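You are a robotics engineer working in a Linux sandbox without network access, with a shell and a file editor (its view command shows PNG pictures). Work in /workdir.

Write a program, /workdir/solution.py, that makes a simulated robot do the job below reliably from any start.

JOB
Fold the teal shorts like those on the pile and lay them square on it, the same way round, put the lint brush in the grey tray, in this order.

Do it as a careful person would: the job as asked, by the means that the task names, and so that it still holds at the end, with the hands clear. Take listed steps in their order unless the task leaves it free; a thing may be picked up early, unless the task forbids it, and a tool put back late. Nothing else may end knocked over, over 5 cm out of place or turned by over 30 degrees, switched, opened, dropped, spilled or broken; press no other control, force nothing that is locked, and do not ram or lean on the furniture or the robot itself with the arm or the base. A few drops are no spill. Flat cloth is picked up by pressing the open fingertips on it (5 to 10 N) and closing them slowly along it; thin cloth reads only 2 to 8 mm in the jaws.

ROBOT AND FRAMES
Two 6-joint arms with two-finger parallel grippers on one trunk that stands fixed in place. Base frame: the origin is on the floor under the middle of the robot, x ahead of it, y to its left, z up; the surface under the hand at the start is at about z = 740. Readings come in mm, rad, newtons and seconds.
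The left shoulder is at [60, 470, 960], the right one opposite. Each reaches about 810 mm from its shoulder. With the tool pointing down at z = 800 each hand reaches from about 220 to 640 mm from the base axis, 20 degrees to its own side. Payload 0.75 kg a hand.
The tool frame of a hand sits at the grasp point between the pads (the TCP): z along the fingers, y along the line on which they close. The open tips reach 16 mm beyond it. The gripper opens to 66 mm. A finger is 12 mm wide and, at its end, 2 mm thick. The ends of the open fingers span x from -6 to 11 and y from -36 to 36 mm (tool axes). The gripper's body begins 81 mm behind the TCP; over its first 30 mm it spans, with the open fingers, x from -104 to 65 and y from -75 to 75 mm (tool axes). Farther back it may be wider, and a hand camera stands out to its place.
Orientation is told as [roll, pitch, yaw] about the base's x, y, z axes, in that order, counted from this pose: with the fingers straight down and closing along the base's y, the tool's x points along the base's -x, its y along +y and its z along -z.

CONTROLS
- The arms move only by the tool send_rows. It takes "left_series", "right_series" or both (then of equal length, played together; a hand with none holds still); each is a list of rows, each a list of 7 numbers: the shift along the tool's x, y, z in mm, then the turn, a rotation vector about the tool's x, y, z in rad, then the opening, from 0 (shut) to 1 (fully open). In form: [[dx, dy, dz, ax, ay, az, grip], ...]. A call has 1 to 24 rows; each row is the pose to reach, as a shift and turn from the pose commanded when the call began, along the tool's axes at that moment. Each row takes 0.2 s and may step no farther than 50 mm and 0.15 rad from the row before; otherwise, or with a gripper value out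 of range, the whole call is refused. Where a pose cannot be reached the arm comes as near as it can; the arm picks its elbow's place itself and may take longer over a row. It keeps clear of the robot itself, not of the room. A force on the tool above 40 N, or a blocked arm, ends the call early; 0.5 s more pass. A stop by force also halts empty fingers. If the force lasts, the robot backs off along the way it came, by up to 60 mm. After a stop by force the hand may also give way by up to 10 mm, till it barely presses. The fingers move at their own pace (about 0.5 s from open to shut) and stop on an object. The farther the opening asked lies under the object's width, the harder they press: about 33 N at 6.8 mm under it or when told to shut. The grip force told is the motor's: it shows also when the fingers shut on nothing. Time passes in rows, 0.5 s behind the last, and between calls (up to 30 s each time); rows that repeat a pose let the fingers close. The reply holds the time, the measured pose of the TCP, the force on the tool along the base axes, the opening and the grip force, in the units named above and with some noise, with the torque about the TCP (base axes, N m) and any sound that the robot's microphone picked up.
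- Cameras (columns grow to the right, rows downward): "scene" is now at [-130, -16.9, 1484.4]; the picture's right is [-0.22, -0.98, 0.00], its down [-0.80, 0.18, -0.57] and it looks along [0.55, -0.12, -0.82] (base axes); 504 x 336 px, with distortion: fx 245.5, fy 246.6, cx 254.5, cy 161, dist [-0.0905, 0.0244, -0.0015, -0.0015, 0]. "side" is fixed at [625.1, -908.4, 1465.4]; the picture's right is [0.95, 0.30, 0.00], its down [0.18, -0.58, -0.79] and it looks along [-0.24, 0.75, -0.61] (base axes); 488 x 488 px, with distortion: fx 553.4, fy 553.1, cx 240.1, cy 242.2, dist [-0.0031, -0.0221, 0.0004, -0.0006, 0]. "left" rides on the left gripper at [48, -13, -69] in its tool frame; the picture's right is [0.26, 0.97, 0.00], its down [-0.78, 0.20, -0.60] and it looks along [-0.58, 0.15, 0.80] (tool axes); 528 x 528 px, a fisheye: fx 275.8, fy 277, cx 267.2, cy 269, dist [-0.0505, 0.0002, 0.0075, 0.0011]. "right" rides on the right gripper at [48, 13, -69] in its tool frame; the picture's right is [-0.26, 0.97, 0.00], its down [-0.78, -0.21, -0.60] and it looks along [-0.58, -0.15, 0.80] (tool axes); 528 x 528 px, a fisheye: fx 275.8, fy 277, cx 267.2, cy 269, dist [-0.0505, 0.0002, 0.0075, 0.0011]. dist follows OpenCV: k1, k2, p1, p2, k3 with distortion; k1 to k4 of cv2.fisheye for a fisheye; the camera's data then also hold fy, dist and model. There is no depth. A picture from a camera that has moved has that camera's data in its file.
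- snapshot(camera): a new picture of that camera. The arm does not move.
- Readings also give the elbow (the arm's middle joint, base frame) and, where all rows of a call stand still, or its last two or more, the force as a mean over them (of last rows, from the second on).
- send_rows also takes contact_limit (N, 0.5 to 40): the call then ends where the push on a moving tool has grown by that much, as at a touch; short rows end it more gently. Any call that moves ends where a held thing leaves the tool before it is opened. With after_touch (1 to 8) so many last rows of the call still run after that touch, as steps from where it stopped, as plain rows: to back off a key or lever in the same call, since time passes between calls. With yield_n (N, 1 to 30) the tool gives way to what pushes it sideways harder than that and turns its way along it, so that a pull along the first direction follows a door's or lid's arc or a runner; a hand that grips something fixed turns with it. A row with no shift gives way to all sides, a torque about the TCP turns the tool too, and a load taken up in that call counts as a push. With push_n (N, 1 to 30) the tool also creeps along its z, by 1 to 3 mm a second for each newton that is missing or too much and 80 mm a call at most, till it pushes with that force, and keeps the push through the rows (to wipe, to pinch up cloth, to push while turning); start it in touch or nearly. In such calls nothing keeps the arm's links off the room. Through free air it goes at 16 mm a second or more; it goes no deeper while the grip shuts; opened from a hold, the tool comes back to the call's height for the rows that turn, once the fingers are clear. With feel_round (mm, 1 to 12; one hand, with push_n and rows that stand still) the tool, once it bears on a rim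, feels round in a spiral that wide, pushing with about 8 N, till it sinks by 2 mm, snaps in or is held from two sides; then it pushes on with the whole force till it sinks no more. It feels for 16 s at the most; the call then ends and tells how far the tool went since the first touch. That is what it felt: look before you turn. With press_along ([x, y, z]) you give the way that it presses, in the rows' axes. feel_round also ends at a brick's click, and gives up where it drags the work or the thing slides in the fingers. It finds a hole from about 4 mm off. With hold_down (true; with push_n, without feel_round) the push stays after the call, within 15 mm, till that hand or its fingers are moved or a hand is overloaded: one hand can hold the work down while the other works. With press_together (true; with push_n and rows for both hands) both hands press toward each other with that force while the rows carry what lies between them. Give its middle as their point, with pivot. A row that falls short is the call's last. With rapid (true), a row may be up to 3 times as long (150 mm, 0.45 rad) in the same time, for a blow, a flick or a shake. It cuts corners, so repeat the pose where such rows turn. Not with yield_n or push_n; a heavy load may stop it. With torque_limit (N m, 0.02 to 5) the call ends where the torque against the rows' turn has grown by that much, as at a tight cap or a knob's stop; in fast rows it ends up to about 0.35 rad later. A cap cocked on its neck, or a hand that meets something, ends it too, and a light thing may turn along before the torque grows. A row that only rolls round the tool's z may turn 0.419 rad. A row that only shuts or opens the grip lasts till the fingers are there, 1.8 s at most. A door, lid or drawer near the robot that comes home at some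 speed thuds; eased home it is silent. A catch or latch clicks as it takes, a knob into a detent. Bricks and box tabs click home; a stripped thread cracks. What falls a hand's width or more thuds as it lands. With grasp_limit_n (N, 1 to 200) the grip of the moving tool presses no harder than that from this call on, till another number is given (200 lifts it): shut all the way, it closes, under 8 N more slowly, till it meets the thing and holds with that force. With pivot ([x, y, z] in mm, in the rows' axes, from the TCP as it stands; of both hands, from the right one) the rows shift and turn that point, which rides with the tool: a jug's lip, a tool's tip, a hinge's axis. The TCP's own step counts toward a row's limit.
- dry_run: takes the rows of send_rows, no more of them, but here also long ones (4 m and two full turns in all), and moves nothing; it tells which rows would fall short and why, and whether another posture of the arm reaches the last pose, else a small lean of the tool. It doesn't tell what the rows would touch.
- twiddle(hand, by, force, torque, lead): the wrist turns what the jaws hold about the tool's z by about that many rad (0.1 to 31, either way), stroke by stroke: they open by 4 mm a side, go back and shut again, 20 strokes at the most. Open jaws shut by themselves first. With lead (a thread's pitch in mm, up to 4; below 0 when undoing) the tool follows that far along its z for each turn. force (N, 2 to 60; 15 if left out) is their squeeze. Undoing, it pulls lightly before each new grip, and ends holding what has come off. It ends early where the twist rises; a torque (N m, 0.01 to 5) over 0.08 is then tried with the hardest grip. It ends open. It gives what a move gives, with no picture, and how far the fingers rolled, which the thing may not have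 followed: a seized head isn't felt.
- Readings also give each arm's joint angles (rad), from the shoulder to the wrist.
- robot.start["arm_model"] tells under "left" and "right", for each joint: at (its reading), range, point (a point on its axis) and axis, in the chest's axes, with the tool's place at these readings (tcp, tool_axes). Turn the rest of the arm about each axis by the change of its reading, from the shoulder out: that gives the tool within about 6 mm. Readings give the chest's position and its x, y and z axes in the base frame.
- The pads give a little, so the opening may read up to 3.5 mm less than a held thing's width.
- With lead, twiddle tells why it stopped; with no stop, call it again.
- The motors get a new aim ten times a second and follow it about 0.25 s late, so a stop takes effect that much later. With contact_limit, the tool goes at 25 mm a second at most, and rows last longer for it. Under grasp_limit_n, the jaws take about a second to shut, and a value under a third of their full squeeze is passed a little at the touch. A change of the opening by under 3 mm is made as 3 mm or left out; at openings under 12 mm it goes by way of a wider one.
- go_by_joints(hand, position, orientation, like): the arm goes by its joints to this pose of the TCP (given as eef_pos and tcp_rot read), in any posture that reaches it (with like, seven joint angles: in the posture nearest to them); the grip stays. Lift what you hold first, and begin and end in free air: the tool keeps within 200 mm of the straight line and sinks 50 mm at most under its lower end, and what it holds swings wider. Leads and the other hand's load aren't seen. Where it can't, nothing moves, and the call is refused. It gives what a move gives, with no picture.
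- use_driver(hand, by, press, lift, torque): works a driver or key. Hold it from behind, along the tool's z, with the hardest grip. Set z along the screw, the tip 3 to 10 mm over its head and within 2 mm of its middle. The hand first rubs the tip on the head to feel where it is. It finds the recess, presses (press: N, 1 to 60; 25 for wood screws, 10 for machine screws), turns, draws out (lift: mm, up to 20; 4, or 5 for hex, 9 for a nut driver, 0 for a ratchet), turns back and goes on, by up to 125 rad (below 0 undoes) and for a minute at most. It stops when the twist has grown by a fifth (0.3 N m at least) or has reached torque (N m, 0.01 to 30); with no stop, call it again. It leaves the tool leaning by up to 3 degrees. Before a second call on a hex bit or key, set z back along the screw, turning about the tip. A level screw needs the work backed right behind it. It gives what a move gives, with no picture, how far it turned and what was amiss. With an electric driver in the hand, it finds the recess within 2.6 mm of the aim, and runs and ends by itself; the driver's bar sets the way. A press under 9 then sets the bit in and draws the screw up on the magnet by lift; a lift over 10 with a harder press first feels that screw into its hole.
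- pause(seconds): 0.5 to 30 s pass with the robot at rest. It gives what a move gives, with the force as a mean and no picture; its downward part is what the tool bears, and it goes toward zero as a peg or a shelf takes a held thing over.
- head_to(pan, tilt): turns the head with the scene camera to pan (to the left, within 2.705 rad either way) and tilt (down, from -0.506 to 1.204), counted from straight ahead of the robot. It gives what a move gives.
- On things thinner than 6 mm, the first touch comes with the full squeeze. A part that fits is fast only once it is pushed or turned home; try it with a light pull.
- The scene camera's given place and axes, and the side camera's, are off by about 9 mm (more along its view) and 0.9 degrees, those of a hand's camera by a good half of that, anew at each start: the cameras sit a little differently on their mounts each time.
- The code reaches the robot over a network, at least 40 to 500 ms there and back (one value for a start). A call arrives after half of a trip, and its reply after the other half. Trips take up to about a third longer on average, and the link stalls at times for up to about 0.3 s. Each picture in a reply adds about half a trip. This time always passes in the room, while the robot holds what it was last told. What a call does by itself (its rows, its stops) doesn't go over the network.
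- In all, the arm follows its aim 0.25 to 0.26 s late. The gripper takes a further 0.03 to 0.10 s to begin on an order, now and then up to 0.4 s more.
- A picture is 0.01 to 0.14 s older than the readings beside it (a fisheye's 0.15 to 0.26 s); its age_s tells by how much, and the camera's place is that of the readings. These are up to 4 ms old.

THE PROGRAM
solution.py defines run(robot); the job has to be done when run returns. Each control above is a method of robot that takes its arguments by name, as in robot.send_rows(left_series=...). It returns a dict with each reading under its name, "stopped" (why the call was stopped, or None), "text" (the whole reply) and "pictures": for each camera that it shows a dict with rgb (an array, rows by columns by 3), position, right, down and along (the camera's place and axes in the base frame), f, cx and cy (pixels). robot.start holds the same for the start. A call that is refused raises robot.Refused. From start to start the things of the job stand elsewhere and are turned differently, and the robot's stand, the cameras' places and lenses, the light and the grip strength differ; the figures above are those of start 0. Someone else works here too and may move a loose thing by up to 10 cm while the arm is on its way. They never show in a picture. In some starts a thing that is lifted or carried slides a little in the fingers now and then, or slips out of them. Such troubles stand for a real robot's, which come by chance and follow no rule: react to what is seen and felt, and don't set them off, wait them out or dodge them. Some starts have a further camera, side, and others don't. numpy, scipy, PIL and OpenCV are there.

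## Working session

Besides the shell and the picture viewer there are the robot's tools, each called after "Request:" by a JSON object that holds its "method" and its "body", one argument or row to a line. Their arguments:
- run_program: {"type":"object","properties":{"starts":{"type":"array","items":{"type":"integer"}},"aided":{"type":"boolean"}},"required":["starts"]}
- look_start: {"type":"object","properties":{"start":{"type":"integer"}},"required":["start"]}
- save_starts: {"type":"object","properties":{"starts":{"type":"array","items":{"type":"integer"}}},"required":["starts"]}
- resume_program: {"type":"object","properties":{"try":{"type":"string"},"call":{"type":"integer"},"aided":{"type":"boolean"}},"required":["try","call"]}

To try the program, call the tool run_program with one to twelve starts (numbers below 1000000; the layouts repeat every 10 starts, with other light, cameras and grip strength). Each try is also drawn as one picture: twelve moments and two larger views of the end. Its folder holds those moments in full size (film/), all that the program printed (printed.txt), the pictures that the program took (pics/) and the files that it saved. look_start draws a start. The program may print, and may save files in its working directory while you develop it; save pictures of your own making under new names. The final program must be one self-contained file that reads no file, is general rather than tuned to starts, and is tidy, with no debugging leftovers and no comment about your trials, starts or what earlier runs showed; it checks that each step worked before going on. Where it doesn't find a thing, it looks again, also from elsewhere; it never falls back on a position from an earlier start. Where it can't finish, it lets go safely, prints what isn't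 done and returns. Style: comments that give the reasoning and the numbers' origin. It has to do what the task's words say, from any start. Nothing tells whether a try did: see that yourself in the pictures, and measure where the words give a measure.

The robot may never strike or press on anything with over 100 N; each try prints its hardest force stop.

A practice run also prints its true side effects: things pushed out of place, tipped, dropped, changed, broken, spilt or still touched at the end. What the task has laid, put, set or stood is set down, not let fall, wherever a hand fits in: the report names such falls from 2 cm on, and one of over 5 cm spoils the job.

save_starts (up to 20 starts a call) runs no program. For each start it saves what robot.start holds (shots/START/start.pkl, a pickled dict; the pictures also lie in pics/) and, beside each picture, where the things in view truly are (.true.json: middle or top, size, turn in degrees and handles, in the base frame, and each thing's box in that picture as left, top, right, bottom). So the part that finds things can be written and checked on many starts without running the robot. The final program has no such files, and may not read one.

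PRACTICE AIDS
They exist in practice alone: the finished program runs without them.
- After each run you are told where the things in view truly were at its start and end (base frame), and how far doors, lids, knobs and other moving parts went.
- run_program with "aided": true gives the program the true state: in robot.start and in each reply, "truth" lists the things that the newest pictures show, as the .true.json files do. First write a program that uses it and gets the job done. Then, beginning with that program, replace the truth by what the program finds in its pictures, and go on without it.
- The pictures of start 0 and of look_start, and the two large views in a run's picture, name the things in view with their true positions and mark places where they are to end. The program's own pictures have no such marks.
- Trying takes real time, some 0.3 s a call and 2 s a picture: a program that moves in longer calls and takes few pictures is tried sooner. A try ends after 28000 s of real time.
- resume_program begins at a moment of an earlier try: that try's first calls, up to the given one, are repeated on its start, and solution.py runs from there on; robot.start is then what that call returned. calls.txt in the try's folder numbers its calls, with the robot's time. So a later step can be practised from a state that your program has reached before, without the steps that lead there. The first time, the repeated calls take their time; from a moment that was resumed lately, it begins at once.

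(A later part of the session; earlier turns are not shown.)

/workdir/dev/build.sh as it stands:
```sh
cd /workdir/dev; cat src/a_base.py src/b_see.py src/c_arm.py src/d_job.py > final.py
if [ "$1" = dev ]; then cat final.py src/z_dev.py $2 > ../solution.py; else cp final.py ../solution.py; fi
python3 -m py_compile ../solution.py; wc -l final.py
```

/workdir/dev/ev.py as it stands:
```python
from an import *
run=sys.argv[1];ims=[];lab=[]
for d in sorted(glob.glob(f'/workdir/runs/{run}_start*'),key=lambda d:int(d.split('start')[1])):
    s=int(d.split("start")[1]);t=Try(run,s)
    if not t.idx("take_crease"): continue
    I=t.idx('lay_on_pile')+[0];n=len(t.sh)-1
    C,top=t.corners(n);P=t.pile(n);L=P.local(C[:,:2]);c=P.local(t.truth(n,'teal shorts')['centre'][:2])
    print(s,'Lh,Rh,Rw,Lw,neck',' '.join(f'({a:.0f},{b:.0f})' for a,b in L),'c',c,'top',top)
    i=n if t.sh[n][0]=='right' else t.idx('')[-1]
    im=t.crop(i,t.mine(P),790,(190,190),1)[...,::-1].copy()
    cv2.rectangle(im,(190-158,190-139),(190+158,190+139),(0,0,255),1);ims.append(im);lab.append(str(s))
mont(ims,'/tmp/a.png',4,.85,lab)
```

```bash
cd /workdir/dev && cat src/b_see.py; cat src/z_dev.py; cat sm.sh
```

```text
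# ---------------------------------------------------------------- seeing

MAP_ORIGIN = np.array([100.0, -790.0])  # top views cover the whole table
MAP_STEP = 3.0
MAP_SHAPE = (280, 527)
TABLE_COLOUR = np.array([160, 145, 120], np.float32)


class View:
    """A picture together with the place of the camera that took it."""

    def __init__(self, picture):
        self.lens = picture
        self.position = vec(picture["position"])
        self.axes = np.array([picture["right"], picture["down"], picture["along"]], float)
        # Colour is judged by ratios, which shadows leave alone; +4 keeps black from being noisy.
        self.rgb = cv2.GaussianBlur(picture["rgb"][..., :3].astype(np.float32), (0, 0), 0.8) + 4
        # Each camera has its own cast and exposure: scale them so that the table is always alike.
        grid = np.mgrid[250:850:15, -650:650:15].reshape(2, -1).T
        rgb = self.colours(self.project(np.column_stack([grid, np.full(len(grid), TABLE)])))
        table = rgb[:, (np.abs(tealness(rgb) + 0.15) < 0.3) & (rgb[1] > 75)]
        if table.size > 60:
            self.rgb *= TABLE_COLOUR / np.median(table, axis=1)

    def moved(self, turn, position):
        view = copy.copy(self)
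        view.axes, view.position = self.axes @ turn.T, position
        return view

    def project(self, points):
        """Pixels of the points; far outside the picture for those that the lens does not see."""
        x, y, z = np.moveaxis((points - self.position) @ self.axes.T, -1, 0)
        k = self.lens["dist"]
        if self.lens["model"] == "fisheye":
            r = np.hypot(x, y) + 1e-9
            angle = np.arctan2(r, z)
            scale = angle * np.polyval([k[3], k[2], k[1], k[0], 1], angle ** 2) / r
            u, v, seen = x * scale, y * scale, angle < 1.4
        else:
            a, b = x / np.maximum(z, 1), y / np.maximum(z, 1)
            r2 = a * a + b * b
            scale = np.polyval([k[4], k[1], k[0], 1], r2)
            u = a * scale + 2 * k[2] * a * b + k[3] * (r2 + 2 * a * a)
            v = b * scale + 2 * k[3] * a * b + k[2] * (r2 + 2 * b * b)
            seen = r2 < 3
        pixels = np.stack([self.lens["f"] * u + self.lens["cx"], self.lens["fy"] * v + self.lens["cy"]], -1)
        return np.where(seen[..., None], pixels, -1e4)

    def colours(self, pixels):
        """Red, green and blue at these pixels; nearly black outside the picture."""
        where = [pixels[..., 1], pixels[..., 0]]
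        return np.array([map_coordinates(self.rgb[..., c], where, order=1, cval=4) for c in range(3)])

    def top_view(self, height):
        grid = MAP_ORIGIN + MAP_STEP * np.moveaxis(np.indices(MAP_SHAPE), 0, -1)
        return self.colours(self.project(np.dstack([grid, np.full(MAP_SHAPE, height)])))

    def edges(self, points, normals, radius, is_inside):
        """Look across an expected outline, `radius` pixels each way, for where the table begins."""
        pixels = self.project(points)
        along = self.project(points + np.cross(normals, UP)) - pixels
        across = along[:, ::-1] * (1, -1) / (np.linalg.norm(along, axis=1, keepdims=True) + 1e-9)
        across *= np.sign(((self.project(points + normals) - pixels) * across).sum(1))[:, None]
        offsets = np.arange(-radius - 2, radius + 2.1, 0.25)
        rgb = self.colours(pixels[:, None] + offsets[None, :, None] * across[:, None])
        # The step is placed by a measure that is linear in the light, so blur does not shift it.
        # It falls by about 100 from teal to the table, and by about 30 from grey.
        excess = (rgb[1] + rgb[2]) / 2 - rgb[0]
        drop = (excess[:, :-16] - excess[:, 16:]) * is_inside(rgb)[:, :-16] * is_table(rgb)[:, 16:]
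        found = drop.max(1) > (25 if is_inside is is_teal else 12)
        weights = np.maximum(drop - 0.8 * drop.max(1, keepdims=True), 0)
        weights *= np.abs(np.arange(drop.shape[1]) - drop.argmax(1)[:, None]) < 8
        offset = (weights * offsets[8:-8]).sum(1) / (weights.sum(1) + 1e-9)
        return found, (pixels + offset[:, None] * across)[found], across[found]


def tealness(rgb):
    """About 0.8 on the shorts, 0 on anything grey and -0.2 on the table."""
    return np.log(np.sqrt(rgb[1] * rgb[2]) / rgb[0])


def is_teal(rgb):
    return (tealness(rgb) > 0.3) & (rgb[1] > 45)


def is_red(rgb):
    return (np.log(rgb[0] / rgb[1]) > 0.45) & (rgb[0] > 40)  # 0.65 to 1 on the brush's pad, 0.1 on the table


def is_grey(rgb):
    return (np.abs(tealness(rgb) - 0.05) < 0.15) & (rgb[1] > 12)


def is_table(rgb):
    """Not teal, and brighter than the black robot and the tray."""
    return (tealness(rgb) < 0.15) & (rgb[0] > 80)


def best_match(evidence, outline, yaws, near=None, within=0):
    """Where an outline best fits a top view that is +1 on the thing, -1 off it, 0 where unknown.

    The inside and a rim of 24 mm round it count alike, so part of a larger patch scores badly.
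    The score is 1 at best.
    """
    radius = int(np.linalg.norm(outline, axis=1).max() / MAP_STEP) + 10
    grid = MAP_ORIGIN + MAP_STEP * np.moveaxis(np.indices(MAP_SHAPE), 0, -1)
    allowed = 1 if near is None else np.linalg.norm(grid - near, axis=-1) < within
    best = (-1, None)
    for yaw in yaws:
        inside = np.zeros((2 * radius + 1,) * 2, np.uint8)
        corners = Frame((0, 0), yaw).at(outline)[:, ::-1] / MAP_STEP + radius
        cv2.fillPoly(inside, [np.int32(np.round(corners * 16))], 1, shift=4)
        rim = cv2.dilate(inside, cv2.getStructuringElement(cv2.MORPH_ELLIPSE, (17, 17))) - inside
        pattern = np.float32(inside / inside.sum() - rim / rim.sum()) / 2
        score = cv2.filter2D(np.float32(evidence), -1, pattern, borderType=cv2.BORDER_CONSTANT) * allowed
        cell = np.unravel_index(score.argmax(), MAP_SHAPE)
        if score[cell] > best[0]:
            best = (float(score[cell]), Frame(grid[cell], yaw))
    return best


def teal_evidence(view, height):
    rgb = view.top_view(height)
    return is_teal(rgb) * 1.0 - is_table(rgb)


def fit_edges(model, guess, spread, radii, is_inside=is_teal):
    """Adjust the numbers of a model till its outlines lie on the edges in the pictures.

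    model(numbers) gives (view, points, normals) for each picture; spread says how far off the
    guess may be. Returns the numbers and, for each picture, which points lie on an edge.
    """
    guess = numbers = vec(guess)
    for radius in radii:
        edges = [view.edges(points, normals, radius, is_inside) for view, points, normals in model(numbers)]

        def misses(trial):
            return [((view.project(points[found]) - pixels) * across).sum(1)
                    for (view, points, _), (found, pixels, across) in zip(model(trial), edges)]

        def cost(trial):
            # Cauchy's loss drops wrong edges; neighbours err alike, so each counts a third.
            miss, scale = np.hstack(misses(trial)), max(1.0, radius / 4)
            robust = np.sign(miss) * scale * np.sqrt(np.log1p((miss / scale) ** 2))
            return vec(robust / 3, (trial - guess) / spread)

        numbers = least_squares(cost, numbers, x_scale=spread, diff_step=None, ftol=1e-3).x
    on_edge = []
    for (found, _, _), miss in zip(edges, misses(numbers)):
        found[found] = np.abs(miss) < 2.5
        on_edge.append(found)
    return numbers, on_edge


def placed(frame, points, normals, height):
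    """An outline laid out on the table, in three dimensions."""
    return (np.column_stack([frame.at(points), np.broadcast_to(height, len(points))]),
            np.column_stack([normals @ frame.axes, np.zeros(len(points))]))


def find_shorts(view, outline, least_score=0.6):
    score, frame = best_match(teal_evidence(view, CLOTH), outline + (LENGTH / 2, 0), range(-30, 31, 2))
    return Frame(frame.at((LENGTH / 2, 0)), frame.yaw) if score > least_score else None


def fit_part(view, guess, edge, radii):
    """The shorts' place as told by a part of their edge; the rest may be lifted or askew."""
    points, normals = trace(edge, closed=False)
    numbers, _ = fit_edges(lambda n: [(view, *placed(Frame(n[:2], n[2]), points, normals, CLOTH))],
                           vec(guess.xy, guess.yaw), vec(30, 30, 5), radii)
    return Frame(numbers[:2], numbers[2])


def fit_fold(view, shorts, guess=(10, 10)):
    """How far the fold lies left of the middle seam, at the waistband and at the crotch."""
    part = np.linspace(0.05, 0.95, 30)

    def model(numbers):
        points = np.column_stack([-INSEAM[-1, 0] * part, np.interp(part, (0, 1), numbers)])
        return [(view, *placed(shorts, points, np.tile((0.0, 1), (len(part), 1)), CLOTH + 4))]

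    numbers, (on_edge,) = fit_edges(model, guess, vec(60, 60), (14, 6, 3))
    return numbers if on_edge.sum() >= 10 else None


def find_folded_shorts(view):
    """The shorts folded once: the lower half's place, and the fold's offsets from its seam."""
    shorts = find_shorts(view, FOLDED_OUTLINE)
    if shorts is None:
        return None
    shorts = fit_part(view, shorts, RIGHT_EDGE, (6, 3, 2))
    offsets = fit_fold(view, shorts)
    return None if offsets is None else (shorts, offsets)


def fit_block(view, frame, top, foot, is_inside):
    """Fit a thing that stands on the table; top and foot are (points, normals, height).

    Sides that face the camera end at its foot, the others at its top.
    """
    facing = ((view.position[:2] - frame.at(top[0])) * (top[1] @ frame.axes)).sum(1) > 0
    points, heights = np.where(facing[:, None], foot[0], top[0]), np.where(facing, foot[1], top[2])
    numbers, (on_edge,) = fit_edges(lambda n: [(view, *placed(Frame(n[:2], n[2]), points, top[1], heights))],
                                    vec(frame.xy, frame.yaw), vec(30, 30, 10), (6, 3, 2), is_inside)
    return Frame(numbers[:2], numbers[2]) if on_edge.mean() > 0.3 else None


def find_pile(view, near, top=PILE_TOP):
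    score, frame = best_match(teal_evidence(view, (TABLE + top) / 2), PILE_OUTLINE, range(-45, 55, 3), near, 200)
    if score < 0.45:
        return None
    points, normals = trace(PILE_OUTLINE)
    # The pairs' edges are rounded, so they stand out 9 mm from top and foot.
    return fit_block(view, frame, (points, normals, top - 9), (Frame(*LOWER_PAIR).at(points), TABLE + 9), is_teal)


def sticks_out(view, frame, outline, top, margin):
    """Whether more than 5 cm2 of teal lie near an outline, but over `margin` outside it."""
    # Seen at a slant, a thick thing hides the table as far as its top's shadow from the camera.
    foot = frame.at(outline)
    shadow = view.position[:2] + (foot - view.position[:2]) * (view.position[2] - TABLE) / (view.position[2] - top)
    cells = (np.vstack([foot, shadow]) - MAP_ORIGIN)[:, ::-1] / MAP_STEP
    outside = cv2.fillConvexPoly(np.ones(MAP_SHAPE, np.uint8), cv2.convexHull(np.int32(np.round(cells))), 0)
    distance = cv2.distanceTransform(outside, cv2.DIST_L2, 3) * MAP_STEP
    return np.sum(is_teal(view.top_view(TABLE)) & (distance > margin) & (distance < margin + 15)) * MAP_STEP ** 2 > 500


def find_tray(view, near=None):
    """The tray is a grey oblong on the yellowish table."""
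    rgb = view.top_view((TABLE + TRAY_RIM) / 2)
    blueness = np.log(rgb[2] / rgb[0])
    table = is_table(rgb) & ~is_red(rgb) & (blueness < np.percentile(blueness[is_table(rgb)], 20) + 0.15)
    grey = ~table & ~is_teal(rgb) & (rgb[1] > 12) & (rgb[0] < 1.3 * rgb[1])
    score, frame = best_match(grey * 1.0 - table, box(TRAY_HALF), range(-90, 90, 3), near, 140)
    if score < (0.55 if near is None else 0.35):  # the brush may hide part of it
        return None
    points, normals = trace(box(TRAY_HALF), 5)
    return fit_block(view, frame, (points, normals, TRAY_RIM), (points, TABLE), is_grey)


def find_brush(view):
    """The red pad gives place and line; the white handle tells which way round it lies."""
    rgb = view.top_view(TABLE + 21)
    _, labels, stats, _ = cv2.connectedComponentsWithStats(np.uint8(is_red(rgb)))
    areas = stats[1:, cv2.CC_STAT_AREA] * MAP_STEP ** 2
    if not len(areas) or not 1500 < areas.max() < 6000:
        return None
    cells = MAP_ORIGIN + MAP_STEP * np.argwhere(labels == 1 + areas.argmax())
    line = heading(np.linalg.eigh(np.cov(cells.T))[1][:, 1])
    handle = np.column_stack([np.linspace(60, 115, 12), np.zeros(12)])

    def whiteness(yaw):
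        spots = np.column_stack([Frame(cells.mean(0), yaw).at(handle), np.full(12, TABLE + 12)])
        return np.mean(view.colours(view.project(spots)).min(0))

    pad = Frame(cells.mean(0), max((line, line + 180), key=whiteness))
    return Frame(pad.at((-BRUSH_PAD, 0)), wrap(pad.yaw))


def brush_lies_at(view, brush):
    """From close by only the pad's end at the handle is sure to show: it must be where expected."""
    def red(along):
        spots = brush.at([(x, y) for x in along for y in (-9, 0, 9)])
        return is_red(view.colours(view.project(np.column_stack([spots, np.full(len(spots), TABLE + 21)])))).mean()

    return red((-22, -28)) > 0.7 and red((8, 14)) < 0.3




# ================= DEV ONLY =================
import builtins, pickle, traceback, time
np.set_printoptions(precision=1,suppress=True,linewidth=220)
def log(*a): builtins.print(*a,file=open('log.txt','a'))
DEV={'shots':[],'rig':None,'truth':{},'step':''}
def fmt(x):
    if isinstance(x,Frame): return f'F({x.xy[0]:.0f},{x.xy[1]:.0f},{x.yaw:.1f})'
    if isinstance(x,(tuple,list)): return '('+','.join(map(fmt,x))+')'
    if isinstance(x,(np.ndarray,)): return str(x)
    if isinstance(x,(bool,np.bool_)): return str(x)
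    if isinstance(x,(float,int)): return f'{x:.1f}'
    if isinstance(x,str) or x is None: return str(x)
    return ''
def truth_line(T):
    o=[]
    for t in T:
        if t['name']=='teal shorts': o.append(f"SH {np.int32(t['own_corners']).tolist()} n{np.int32(t['neck']).tolist()} top{t['top_z']:.0f}".replace(', ',','))
        if t['name']=='folded teal shorts': o.append(f"P({t['centre'][0]:.0f},{t['centre'][1]:.0f},{t['yaw']+90:.0f})")
        if t['name']=='lint brush': o.append(f"B({t['centre'][0]:.0f},{t['centre'][1]:.0f},{t['centre'][2]:.0f},{t['yaw']:.0f},t{t['tilt']})")
        if t['name']=='grey tray': o.append(f"T({t['centre'][0]:.0f},{t['centre'][1]:.0f},{t['yaw']+90:.0f})")
    return ' '.join(o)
class Spy:
    def __init__(s,r): s.r=r
    def __getattr__(s,n): return getattr(s.r,n)
    def snapshot(s,camera):
        o=s.r.snapshot(camera=camera);rig=DEV['rig']
        DEV['shots'].append((camera,{k:v for k,v in o['pictures'][camera].items() if k!='rgb'},{**{k:v for k,v in rig.reply.items() if k not in('pictures','text')},'truth':o.get('truth'),'step':DEV['step'],'errors':rig.errors,'head_errors':rig.head_errors}))
        pickle.dump(DEV['shots'],open('shots.pkl','wb'))
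        l=truth_line(o.get('truth') or [])
        if camera=='scene' and l!=DEV.get('last'): log('   #%d'%(len(DEV['shots'])-1),l);DEV['last']=l
        return o
_init=Rig.__init__
def _i(s,robot): _init(s,Spy(robot));DEV['rig']=s
Rig.__init__=_i
_send=Rig.send
def _s(s,paths,push):
    try: _send(s,paths,push)
    finally:
        L=s.reply
        for h,p in paths.items(): log(f"      [{L['t']:.1f}]",h[0],len(p)-1,'P' if push else '',s.tip(h),'e',s.tip(h)-p[-1].tip,'F',vec(L[h+'_contact_force']),'w',L[h+'_width'],L[h+'_finger_force'],(L['stopped'] or '')[:90])
Rig.send=_s
def side():
    if 'side' in DEV['rig'].robot.start['pictures']: DEV['rig'].robot.snapshot('side')
def _wrap(name,pics=0):
    f=globals()[name]
    def g(*a,**k):
        old=DEV['step'];quiet=name.startswith(('fi','plan','brush_l'))
        if not quiet: DEV['step']=name;log('>',name,*map(fmt,a))
        try: r=f(*a,**k)
        except Exception as e: log('!',name,repr(e));raise
        else:
            log('<',name,fmt(r))
            if pics: side()
            if pics>1: DEV['rig'].look()
            return r
        finally: DEV['step']=old
    globals()[name]=g
for n in 'calibrate fit_part fit_fold find_pile find_brush find_tray plan_meeting pinch take_hem_corner turn_up pull_within_reach take_crease take_brush set_down brush_lies_at slide_pile push_pile lay_on_pile drag put_brush_in_tray carry_brush let_go'.split(): _wrap(n)
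for n in 'take_side_seam fold_lengthwise slide_shorts return_pile'.split(): _wrap(n,2)
_hold=check_hold
def check_hold(rig):
    _hold(rig)
_run=run
def run(robot):
    t=time.time()
    try: _run(robot)
    except Exception: log(traceback.format_exc());raise
    rig=DEV['rig'];p=[q for q in DEV['shots'] if q[0]=='scene'][-1][2]['truth']
    pile=find_pile(rig.look(),(550,-450),PILE_TOP+14)
    if pile:
        tip=vec(pile.at((-30,0)),1000);rig.go({'right':Goal(tip,leaning('right',tip,tool(pile.yaw),0))});rig.look('right');rig.park()
    log('END',time.time()-t)
for d in $(ls -d /workdir/runs/$1_start* | sort -t t -k3 -n); do echo ${d##*start} $(grep -E '^< (fit_fold)|^!|^> (push_pile|carry_brush)' $d/log.txt | sed 's/< fit_fold//; s/> push_pile .*\[ *0 -1\]/L/; s/> push_pile .*\[1 0\]/N/; s/> push_pile .*/R/; s/> carry_brush *\([a-z]\).*/B\1/; s/\(^!.\{30\}\).*/\1/' | tr '\n' ' ') $(sed -n '/> take_crease/,/< take_crease/p' $d/log.txt | grep -E '\] [lr] 3 .* w [0-9]+\.' | awk '$(NF-1)<20{printf "%s%s/%d ",$2,$(NF-1),$NF}'); done
```

```bash
cd /workdir/dev && sh build.sh dev && ls /workdir && ls /workdir/runs 2>/dev/null | tail -3
```

```text
1157 final.py
__pycache__
dev
pics
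runs
shots
solution.py
start0
022_start130
022_start132
022_start140
```

Request:
{"method": "run_program", "body": {
  "starts": [200,201,202,203,204,205,206,207,208,209],
  "aided": true
}}

```text
start 200: the program ran to its end; ended at 279 s after 184 calls; force stops 0; side effects: none; picture: runs/023_start200/film.png
truly, at the start (base frame, mm): teal shorts middle [503.0, -40.0, 743.0], its own corners (two of the hem, then the upper outer ends) [[265.0, 277.0, 746.0], [265.0, -357.0, 746.0], [744.0, -239.0, 747.0], [744.0, 154.0, 751.0]], the middle of its top edge [745.0, -40.0, 742.0], 100% lying open; lint brush middle [282.0, -457.0, 751.0], turned -87.0 degrees; spare tray top [545.0, 351.0, 744.0], turned -80.0 degrees
truly, at the end (base frame, mm): teal shorts middle [556.0, -517.0, 781.0], its own corners (two of the hem, then the upper outer ends) [[631.0, -668.0, 777.0], [674.0, -664.0, 777.0], [727.0, -535.0, 774.0], [715.0, -543.0, 790.0]], the middle of its top edge [681.0, -355.0, 792.0], 32% lying open; lint brush middle [550.0, 348.0, 755.0], turned -170.0 degrees; spare tray top [545.0, 351.0, 744.0], turned -80.0 degrees; flow valve middle [60.0, 740.0, 761.0], turned 0.0 degrees; folded teal shorts middle [577.0, -538.0, 764.0], turned -80.0 degrees; valve block middle [60.0, 740.0, 747.0], turned 0.0 degrees; folded teal shorts middle [570.0, -535.0, 748.0], turned -82.0 degrees; flow valve middle [10.0, 740.0, 761.0], turned 0.0 degrees; grey tray middle [545.0, 351.0, 754.0], turned -80.0 degrees

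start 201: the program ran to its end; ended at 280 s after 194 calls; force stops 0; side effects: none; picture: runs/023_start201/film.png
truly, at the start (base frame, mm): teal shorts middle [453.0, 110.0, 743.0], its own corners (two of the hem, then the upper outer ends) [[215.0, 427.0, 746.0], [215.0, -207.0, 746.0], [694.0, -89.0, 747.0], [694.0, 304.0, 751.0]], the middle of its top edge [695.0, 110.0, 742.0], 100% lying open; lint brush middle [264.0, -344.0, 751.0], turned -124.0 degrees; spare tray top [380.0, 541.0, 744.0], turned -61.0 degrees; grey tray middle [380.0, 541.0, 754.0], turned -61.0 degrees
truly, at the end (base frame, mm): teal shorts middle [503.0, -365.0, 781.0], its own corners (two of the hem, then the upper outer ends) [[564.0, -518.0, 775.0], [611.0, -516.0, 776.0], [668.0, -400.0, 774.0], [665.0, -395.0, 789.0]], the middle of its top edge [637.0, -210.0, 789.0], 32% lying open; lint brush middle [387.0, 535.0, 755.0], turned -150.0 degrees; spare tray top [380.0, 540.0, 744.0], turned -61.0 degrees; grey tray middle [380.0, 540.0, 754.0], turned -61.0 degrees; folded teal shorts middle [526.0, -386.0, 764.0], turned -81.0 degrees; folded teal shorts middle [519.0, -381.0, 748.0], turned -84.0 degrees

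start 202: the program ran to its end; ended at 322 s after 204 calls; force stops 0; side effects: none; picture: runs/023_start202/film.png
truly, at the start (base frame, mm): teal shorts middle [453.0, 10.0, 743.0], its own corners (two of the hem, then the upper outer ends) [[215.0, 327.0, 746.0], [215.0, -307.0, 746.0], [694.0, -189.0, 747.0], [694.0, 204.0, 751.0]], the middle of its top edge [695.0, 10.0, 742.0], 100% lying open; lint brush middle [245.0, -437.0, 751.0], turned -101.0 degrees; spare tray top [333.0, 407.0, 744.0], turned -78.0 degrees; grey tray middle [333.0, 407.0, 754.0], turned -78.0 degrees
truly, at the end (base frame, mm): teal shorts middle [453.0, -459.0, 782.0], its own corners (two of the hem, then the upper outer ends) [[497.0, -617.0, 773.0], [560.0, -633.0, 770.0], [624.0, -486.0, 776.0], [617.0, -455.0, 791.0]], the middle of its top edge [576.0, -294.0, 767.0], 34% lying open; lint brush middle [346.0, 404.0, 755.0], turned -168.0 degrees; spare tray top [333.0, 407.0, 744.0], turned -78.0 degrees; grey tray middle [333.0, 407.0, 754.0], turned -78.0 degrees; folded teal shorts middle [475.0, -483.0, 764.0], turned -80.0 degrees; folded teal shorts middle [468.0, -480.0, 748.0], turned -83.0 degrees; valve block middle [10.0, 790.0, 747.0], turned 0.0 degrees

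start 203: the program ran to its end; ended at 291 s after 189 calls; force stops 0; side effects: none; picture: runs/023_start203/film.png
truly, at the start (base frame, mm): teal shorts middle [503.0, 60.0, 743.0], its own corners (two of the hem, then the upper outer ends) [[265.0, 377.0, 746.0], [265.0, -257.0, 746.0], [744.0, -139.0, 747.0], [744.0, 254.0, 751.0]], the middle of its top edge [745.0, 60.0, 742.0], 100% lying open; lint brush middle [298.0, -362.0, 751.0], turned -84.0 degrees; spare tray top [609.0, 457.0, 744.0], turned -57.0 degrees
truly, at the end (base frame, mm): teal shorts middle [580.0, -444.0, 782.0], its own corners (two of the hem, then the upper outer ends) [[657.0, -613.0, 768.0], [687.0, -600.0, 775.0], [752.0, -461.0, 775.0], [747.0, -452.0, 790.0]], the middle of its top edge [700.0, -272.0, 784.0], 32% lying open; lint brush middle [616.0, 463.0, 755.0], turned -147.0 degrees; spare tray top [609.0, 457.0, 744.0], turned -57.0 degrees; folded teal shorts middle [611.0, -455.0, 764.0], turned -76.0 degrees; folded teal shorts middle [603.0, -451.0, 748.0], turned -79.0 degrees; flow valve middle [60.0, 840.0, 761.0], turned 0.0 degrees; grey tray middle [609.0, 457.0, 754.0], turned -57.0 degrees

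start 204: the program ran to its end; ended at 274 s after 201 calls; force stops 0; side effects: none; picture: runs/023_start204/film.png
truly, at the start (base frame, mm): teal shorts middle [453.0, 110.0, 743.0], its own corners (two of the hem, then the upper outer ends) [[215.0, 427.0, 746.0], [215.0, -207.0, 746.0], [694.0, -89.0, 747.0], [694.0, 304.0, 751.0]], the middle of its top edge [695.0, 110.0, 742.0], 100% lying open; lint brush middle [282.0, -419.0, 751.0], turned -90.0 degrees; spare tray top [467.0, 529.0, 744.0], turned -90.0 degrees; grey tray middle [467.0, 529.0, 754.0], turned -90.0 degrees
truly, at the end (base frame, mm): teal shorts middle [541.0, -396.0, 781.0], its own corners (two of the hem, then the upper outer ends) [[626.0, -548.0, 773.0], [664.0, -535.0, 782.0], [708.0, -381.0, 773.0], [697.0, -385.0, 807.0]], the middle of its top edge [629.0, -212.0, 784.0], 32% lying open; lint brush middle [474.0, 535.0, 755.0], turned -180.0 degrees; spare tray top [467.0, 529.0, 744.0], turned -90.0 degrees; grey tray middle [467.0, 529.0, 754.0], turned -90.0 degrees; folded teal shorts middle [575.0, -410.0, 764.0], turned -76.0 degrees; folded teal shorts middle [567.0, -405.0, 748.0], turned -78.0 degrees

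start 205: the program ran to its end; ended at 305 s after 223 calls; force stops 0; side effects: none; picture: runs/023_start205/film.png
truly, at the start (base frame, mm): teal shorts middle [503.0, 60.0, 743.0], its own corners (two of the hem, then the upper outer ends) [[265.0, 377.0, 746.0], [265.0, -257.0, 746.0], [744.0, -139.0, 747.0], [744.0, 254.0, 751.0]], the middle of its top edge [745.0, 60.0, 742.0], 100% lying open; lint brush middle [354.0, -441.0, 751.0], turned -128.0 degrees; spare tray top [560.0, 508.0, 744.0], turned -60.0 degrees
truly, at the end (base frame, mm): teal shorts middle [592.0, -410.0, 781.0], its own corners (two of the hem, then the upper outer ends) [[652.0, -569.0, 773.0], [716.0, -559.0, 780.0], [765.0, -420.0, 777.0], [755.0, -409.0, 793.0]], the middle of its top edge [703.0, -232.0, 776.0], 33% lying open; lint brush middle [569.0, 503.0, 755.0], turned -150.0 degrees; spare tray top [560.0, 508.0, 744.0], turned -60.0 degrees; grey tray middle [560.0, 508.0, 754.0], turned -60.0 degrees; valve block middle [60.0, 840.0, 747.0], turned 0.0 degrees

start 206: the program ran to its end; ended at 307 s after 209 calls; force stops 0; side effects: none; picture: runs/023_start206/film.png
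truly, at the start (base frame, mm): teal shorts middle [453.0, 60.0, 743.0], its own corners (two of the hem, then the upper outer ends) [[215.0, 377.0, 746.0], [215.0, -257.0, 746.0], [695.0, -138.0, 747.0], [694.0, 255.0, 751.0]], the middle of its top edge [695.0, 60.0, 742.0], 100% lying open; lint brush middle [250.0, -435.0, 751.0], turned -86.0 degrees; spare tray top [540.0, 490.0, 744.0], turned -68.0 degrees; grey tray middle [540.0, 490.0, 754.0], turned -68.0 degrees
truly, at the end (base frame, mm): teal shorts middle [463.0, -423.0, 781.0], its own corners (two of the hem, then the upper outer ends) [[494.0, -598.0, 766.0], [533.0, -597.0, 776.0], [627.0, -467.0, 772.0], [617.0, -475.0, 798.0]], the middle of its top edge [617.0, -282.0, 792.0], 33% lying open; lint brush middle [553.0, 489.0, 755.0], turned -158.0 degrees; spare tray top [540.0, 490.0, 744.0], turned -68.0 degrees; folded teal shorts middle [485.0, -438.0, 764.0], turned -91.0 degrees; folded teal shorts middle [479.0, -434.0, 748.0], turned -94.0 degrees; grey tray middle [540.0, 490.0, 754.0], turned -68.0 degrees

start 207: the program ran to its end; ended at 326 s after 232 calls; force stops 0; side effects: none; picture: runs/023_start207/film.png
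truly, at the start (base frame, mm): teal shorts middle [503.0, 110.0, 743.0], its own corners (two of the hem, then the upper outer ends) [[265.0, 427.0, 746.0], [265.0, -207.0, 746.0], [744.0, -89.0, 747.0], [744.0, 304.0, 751.0]], the middle of its top edge [745.0, 110.0, 742.0], 100% lying open; lint brush middle [387.0, -326.0, 751.0], turned -112.0 degrees; spare tray top [441.0, 556.0, 744.0], turned -104.0 degrees; grey tray middle [441.0, 556.0, 754.0], turned -104.0 degrees
truly, at the end (base frame, mm): teal shorts middle [584.0, -381.0, 782.0], its own corners (two of the hem, then the upper outer ends) [[620.0, -522.0, 773.0], [698.0, -527.0, 780.0], [753.0, -395.0, 777.0], [741.0, -426.0, 784.0]], the middle of its top edge [716.0, -231.0, 795.0], 32% lying open; lint brush middle [449.0, 556.0, 755.0], turned 165.0 degrees; spare tray top [441.0, 556.0, 744.0], turned -104.0 degrees; grey tray middle [441.0, 556.0, 754.0], turned -104.0 degrees; flow valve middle [110.0, 890.0, 761.0], turned 0.0 degrees

start 208: the program ran to its end; ended at 295 s after 207 calls; force stops 0; side effects: none; picture: runs/023_start208/film.png
truly, at the start (base frame, mm): teal shorts middle [453.0, 110.0, 743.0], its own corners (two of the hem, then the upper outer ends) [[215.0, 427.0, 746.0], [215.0, -207.0, 746.0], [694.0, -89.0, 747.0], [694.0, 304.0, 751.0]], the middle of its top edge [695.0, 110.0, 742.0], 100% lying open; lint brush middle [285.0, -400.0, 751.0], turned -69.0 degrees; spare tray top [408.0, 530.0, 744.0], turned -116.0 degrees; grey tray middle [408.0, 530.0, 754.0], turned -116.0 degrees
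truly, at the end (base frame, mm): teal shorts middle [561.0, -340.0, 781.0], its own corners (two of the hem, then the upper outer ends) [[572.0, -518.0, 772.0], [628.0, -520.0, 771.0], [720.0, -403.0, 771.0], [706.0, -404.0, 796.0]], the middle of its top edge [723.0, -215.0, 792.0], 33% lying open; lint brush middle [420.0, 523.0, 755.0], turned 155.0 degrees; spare tray top [408.0, 530.0, 744.0], turned -116.0 degrees; grey tray middle [408.0, 530.0, 754.0], turned -116.0 degrees

start 209: the program ran to its end; ended at 301 s after 179 calls; force stops 0; side effects: none; picture: runs/023_start209/film.png
truly, at the start (base frame, mm): teal shorts middle [453.0, 10.0, 743.0], its own corners (two of the hem, then the upper outer ends) [[215.0, 327.0, 746.0], [215.0, -307.0, 746.0], [694.0, -189.0, 747.0], [694.0, 204.0, 751.0]], the middle of its top edge [695.0, 10.0, 742.0], 100% lying open; lint brush middle [284.0, -496.0, 751.0], turned -77.0 degrees; spare tray top [377.0, 450.0, 744.0], turned -90.0 degrees; grey tray middle [377.0, 450.0, 754.0], turned -90.0 degrees
truly, at the end (base frame, mm): teal shorts middle [530.0, -483.0, 781.0], its own corners (two of the hem, then the upper outer ends) [[587.0, -639.0, 773.0], [624.0, -649.0, 777.0], [705.0, -486.0, 775.0], [695.0, -501.0, 787.0]], the middle of its top edge [652.0, -313.0, 794.0], 33% lying open; lint brush middle [385.0, 451.0, 755.0], turned -180.0 degrees; spare tray top [377.0, 450.0, 744.0], turned -90.0 degrees; grey tray middle [377.0, 450.0, 754.0], turned -90.0 degrees; folded teal shorts middle [565.0, -497.0, 764.0], turned -76.0 degrees; folded teal shorts middle [558.0, -495.0, 748.0], turned -78.0 degrees
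```

```bash
cd /workdir/dev && python3 ev.py 023; sh sm.sh 023; cat /workdir/runs/023_*/printed.txt
```

```text
200 Lh,Rh,Rw,Lw,neck (31,-137) (74,-141) (148,-23) (135,-29) (134,162) c [-17.  24.] top 805.0
201 Lh,Rh,Rw,Lw,neck (17,-136) (64,-142) (138,-36) (136,-31) (137,156) c [-19.  24.] top 810.0
202 Lh,Rh,Rw,Lw,neck (-2,-136) (58,-162) (146,-29) (145,3) (132,169) c [-17.  27.] top 810.0
203 Lh,Rh,Rw,Lw,neck (6,-164) (39,-159) (135,-40) (133,-30) (131,156) c [-27.  18.] top 815.0
204 Lh,Rh,Rw,Lw,neck (16,-146) (56,-143) (136,-4) (124,-5) (100,179) c [-30.  22.] top 814.0
205 Lh,Rh,Rw,Lw,neck (-6,-138) (58,-143) (139,-20) (132,-7) (125,177) c [-26.  31.] top 809.0
206 Lh,Rh,Rw,Lw,neck (12,-160) (51,-158) (142,-27) (133,-35) (129,158) c [-22.  15.] top 802.0
207 Lh,Rh,Rw,Lw,neck (-12,-122) (64,-139) (139,-17) (122,-46) (128,151) c [-26.  23.] top 817.0
208 Lh,Rh,Rw,Lw,neck (18,-155) (74,-152) (155,-28) (141,-30) (142,160) c [-9. 21.] top 807.0
209 Lh,Rh,Rw,Lw,neck (-13,-143) (20,-162) (139,-23) (125,-35) (129,157) c [-31.  22.] top 805.0
200 [86.5 95.7] [-16.1 -8.5] [-16.4 -12.6] [-14.4 -11.1] [-15.6 -4.9] L L N Br Bl l7.2/27 r7.9/25
201 [ 97.5 102.1] [ 92.4 100.4] [-15.9 -10.2] [-16.2 -15.3] [-13.3 -9.3] [-16.7 -2.2] L L Br Bl l8.1/17 r6.7/17
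202 [76.6 87.9] [-10.9 -6.2] [-10.6 -7.8] [-6.5 -6.5] [-3. 1.4] L L Br Bl l8.8/32 r7.6/20
203 [103.9 103.4] [93.9 98.2] [-16.3 -8.3] [-17.2 -10.9] [-12.3 -7.4] [-13.5 -1.9] L L N Br Bl l6.8/23 r8.1/27
204 [ 88.8 101. ] [-14. -14.6] [-15.1 -16.3] [-11.1 -5. ] [-11.3 -3. ] L L Br Bl l3.4/33 r7.8/24 l4.7/21
205 [85.3 95.4] [-12.4 -7.7] [-11.9 -14.9] [-6.5 -8.9] Br [-4.5 -0.3] L L N Br Bl l8.2/15 r8.2/15
206 [69.7 88.3] [-14.3 -17.4] [-16.5 -22.6] [-15.9 -12. ] [-10.5 -10.5] L L Br Bl l6.9/22 r7.5/22
207 [72.9 87.9] [-22.9 -14. ] [-22.9 -16. ] [-8.5 -8.9] Br [-12. -6.2] L N L Br Bl l7.0/21 r7.7/23
208 [105.4 106.3] [ 94.4 100.2] [90.2 99.9] [-14.8 -8.4] [-15. -17.] [-15.5 -10.1] [-15.8 -4. ] L Br N Bl l7.8/24 r7.4/31
209 [ 97. 100.5] [91.9 98.8] [-15.3 -12.3] [-15.2 -13.3] [ -6.8 -10.7] [-9.2 -4. ] L L Br Bl l7.0/25 r7.5/24
```

View /tmp/a.png

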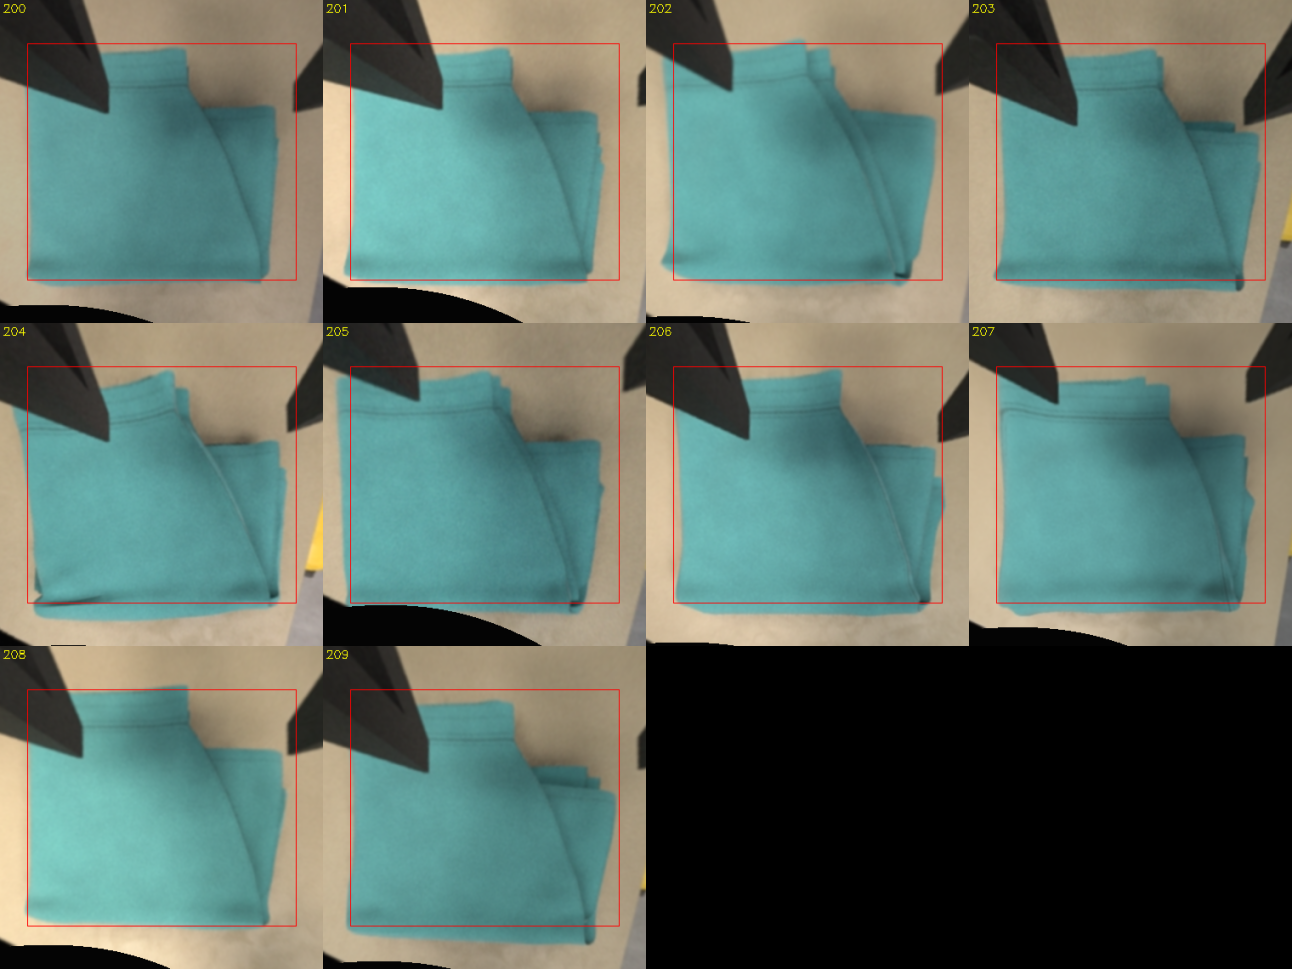

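```bash
cd /workdir/runs; sed -n '/> lay_on_pile/,/< lay_on_pile/p' 023_start204/log.txt | cut -c1-220
```

```text
> lay_on_pile  F(444,-198,11.1)
> take_crease 
< fit_part F(683,293,-2.0)
< fit_fold [-11.3  -3. ]
> pinch   5.5
      [114.2] l 15  [403.  279.4 805.7] e [0.7 4.3 0.2] F [-6.6  3.3  1.5] w 64.2 0.0 
      [114.2] r 15  [408.7  43.2 789.7] e [ 13.9 -13.1 -15.8] F [-10.  -13.2   0. ] w 66.0 0.1 
      [115.1] l 1  [409.1 272.9 765.8] e [ 6.8 -2.2  4.3] F [ 2.7 -0.5  4. ] w 64.2 0.1 
      [115.1] r 1  [396.3  60.3 766.2] e [1.5 4.1 4.7] F [3.2 2.8 2.4] w 66.0 0.1 
      [116.1] l 2  [402.8 274.3 753.8] e [ 0.4 -0.8 -0.7] F [ 2.  -0.6  3.1] w 64.2 0.0 
      [116.1] r 2  [394.3  56.  755.2] e [-0.5 -0.2  0.7] F [1.8 2.7 3.2] w 66.0 0.0 
      [117.7] l 3  [401.  272.4 742.7] e [-1.7 -1.9 -0.8] F [-0.8  0.6  4.6] w 64.2 0.1 
      [117.7] r 3  [394.2  56.2 745.7] e [-0.2  0.1  2.2] F [-4.4 -6.1  6.7] w 63.2 0.2 
      [119.1] l 4 P [402.  271.9 739.6] e [ 1.  -0.5 -3.2] F [-0.6 -1.2  9.7] w 63.7 0.2 
      [119.1] r 4 P [394.3  56.4 745.3] e [ 0.2  0.2 -0.4] F [ -9.  -13.2   9.8] w 63.2 0.3 
      [120.5] l 4 P [401.9 272.  739.4] e [-0.1  0.1 -0.2] F [-1.1 -0.8  9.6] w 63.7 0.1 
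      [120.5] r 4 P [394.5  56.6 745.3] e [ 0.2  0.2 -0. ] F [ -7.1 -10.6   9.8] w 63.2 0.4 
      [126.0] l 1  [404.1 272.5 740.2] e [2.1 0.5 0.8] F [-2.   0.1  8.2] w 7.8 5.9 
      [126.0] r 1  [393.8  59.4 745.6] e [-0.7  2.8  0.3] F [-2.7 -3.   6.7] w 7.8 25.1 
      [128.4] l 1  [404.7 271.6 740.2] e [ 0.6 -0.9  0. ] F [ 3.1 -2.   1.6] w 4.9 8.0 
      [129.3] l 1  [404.3 271.1 740.3] e [-0.3 -0.4  0.1] F [-0.5  0.   0.6] w 3.4 33.5 
      [130.5] l 3  [396.6 272.4 754.8] e [ -7.7   1.2 -13.5] F [ 5.3 -4.9 -5.8] w 3.4 33.4 
      [130.5] r 3  [388.7  57.  752.5] e [ -5.1  -2.5 -21.1] F [11.7 18.5 -5.4] w 7.8 24.7 
      [132.6] l 1  [395.4 269.8 754.8] e [-1.3 -2.5  0. ] F [ 1.9 -1.7 -0.7] w 64.2 0.0 
      [133.4] l 1  [403.7 282.  761. ] e [ 1.4  6.9 -0.5] F [ 4.8 -3.1 -5.9] w 64.2 0.0 
      [134.3] l 2  [404.8 275.5 761.1] e [2.4 0.4 6.6] F [ 2.5 -1.1 -0.1] w 64.2 0.1 
      [135.3] l 2  [406.3 274.4 759.1] e [ 4.  -0.7  4.6] F [ 1.2 -2.1  2.6] w 64.2 0.0 
      [136.3] l 2  [401.5 275.3 753. ] e [-0.8  0.2 -1.5] F [-1.3  1.8  2.2] w 64.2 0.1 
      [137.4] l 3  [400.2 276.  744.1] e [-1.3  0.7  0.6] F [-0.5  1.2  4.6] w 64.2 0.1 
      [138.8] l 4 P [401.6 274.7 739.1] e [ 1.5 -1.3 -5. ] F [-1.4  1.4 10.4] w 64.0 0.1 
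      [140.1] l 4 P [401.6 274.7 739.1] e [-0. -0.  0.] F [-3.9  3.1  9.3] w 63.7 0.1 
      [142.3] l 1  [402.  273.6 739.6] e [ 0.3 -1.   0.5] F [-2.6  0.   9.6] w 4.7 22.1 
      [143.5] l 3  [396.3 275.4 755.4] e [ -5.6   1.8 -12.3] F [ 3.9 -2.7 -5.6] w 4.7 21.2 
< pinch True
< take_crease (F(683,293,-2.0),[-11.3  -3. ])
      [146.6] l 13  [ 414.5  244.3 1047.6] e [-4.4 -0.4 -4.4] F [ 1.5 -2.1 -6.4] w 4.4 21.1 
      [146.6] r 13  [ 417.3   24.9 1041.2] e [  0.9   1.4 -10.8] F [ 0.8  3.7 -5.6] w 7.5 23.6 
      [151.0] l 18  [ 568.2  -28.8 1061.3] e [-0.   0.1 14.3] F [-0.2 -1.2 -0.5] w 4.4 21.0 
      [151.0] r 18  [ 600.7 -244.9 1061.7] e [-10.1   1.2  14.7] F [-15.6  -4.4  -8. ] w 7.3 22.8 
      [154.6] l 15  [443.9 -54.9 918.7] e [  3.2  -0.9 -13.3] F [ 10.7 -16.3  -2. ] w 4.4 21.3 
      [154.6] r 15  [ 488.2 -271.7  927.1] e [ 4.8 -0.5 -4.9] F [10.1  6.8 -1.7] w 7.3 24.1 
      [157.9] l 13  [322.5 -83.3 822.4] e [ 9.4 -4.2 20.4] F [ 1.4 -4.   2.5] w 4.4 20.5 
      [157.9] r 13  [ 361.6 -295.2  807.7] e [5.9 1.  5.7] F [ 6.1  4.8 -1.4] w 7.3 23.7 
      [159.1] l 3  [303.4 -82.5 790. ] e [ 3.  -0.9  2. ] F [ 2.4 -3.2  3.1] w 4.4 20.8 
      [159.1] r 3  [ 345.7 -296.3  793.5] e [2.7 2.3 5.5] F [2.4 1.6 3.8] w 7.5 23.6 
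      [159.8] l 1  [301.  -82.3 788.7] e [ 0.7 -0.7  0.7] F [ 2.9 -4.3  2.7] w 4.4 21.2 
      [159.8] r 1  [ 342.4 -297.2  788.4] e [-0.6  1.5  0.4] F [0.8 2.1 3.3] w 7.5 24.3 
      [162.0] l 1  [301.4 -83.1 789.1] e [ 0.4 -0.9  0.4] F [ 0.3 -2.6  1. ] w 36.4 0.1 
      [162.0] r 1  [ 340.4 -300.1  786.2] e [-2.1 -2.9 -2.2] F [-1.2 -0.2  2.3] w 35.6 0.4 
      [163.4] l 4  [269.  -80.6 833.3] e [ -7.8   7.4 -25.9] F [ 0.5 -0.3 -6.4] w 36.4 0.0 
      [163.4] r 4  [ 317.5 -308.4  851.9] e [ 1.7 -3.5 -4.4] F [ 6.3  3.5 -2.9] w 35.6 0.1 
< lay_on_pile None
```

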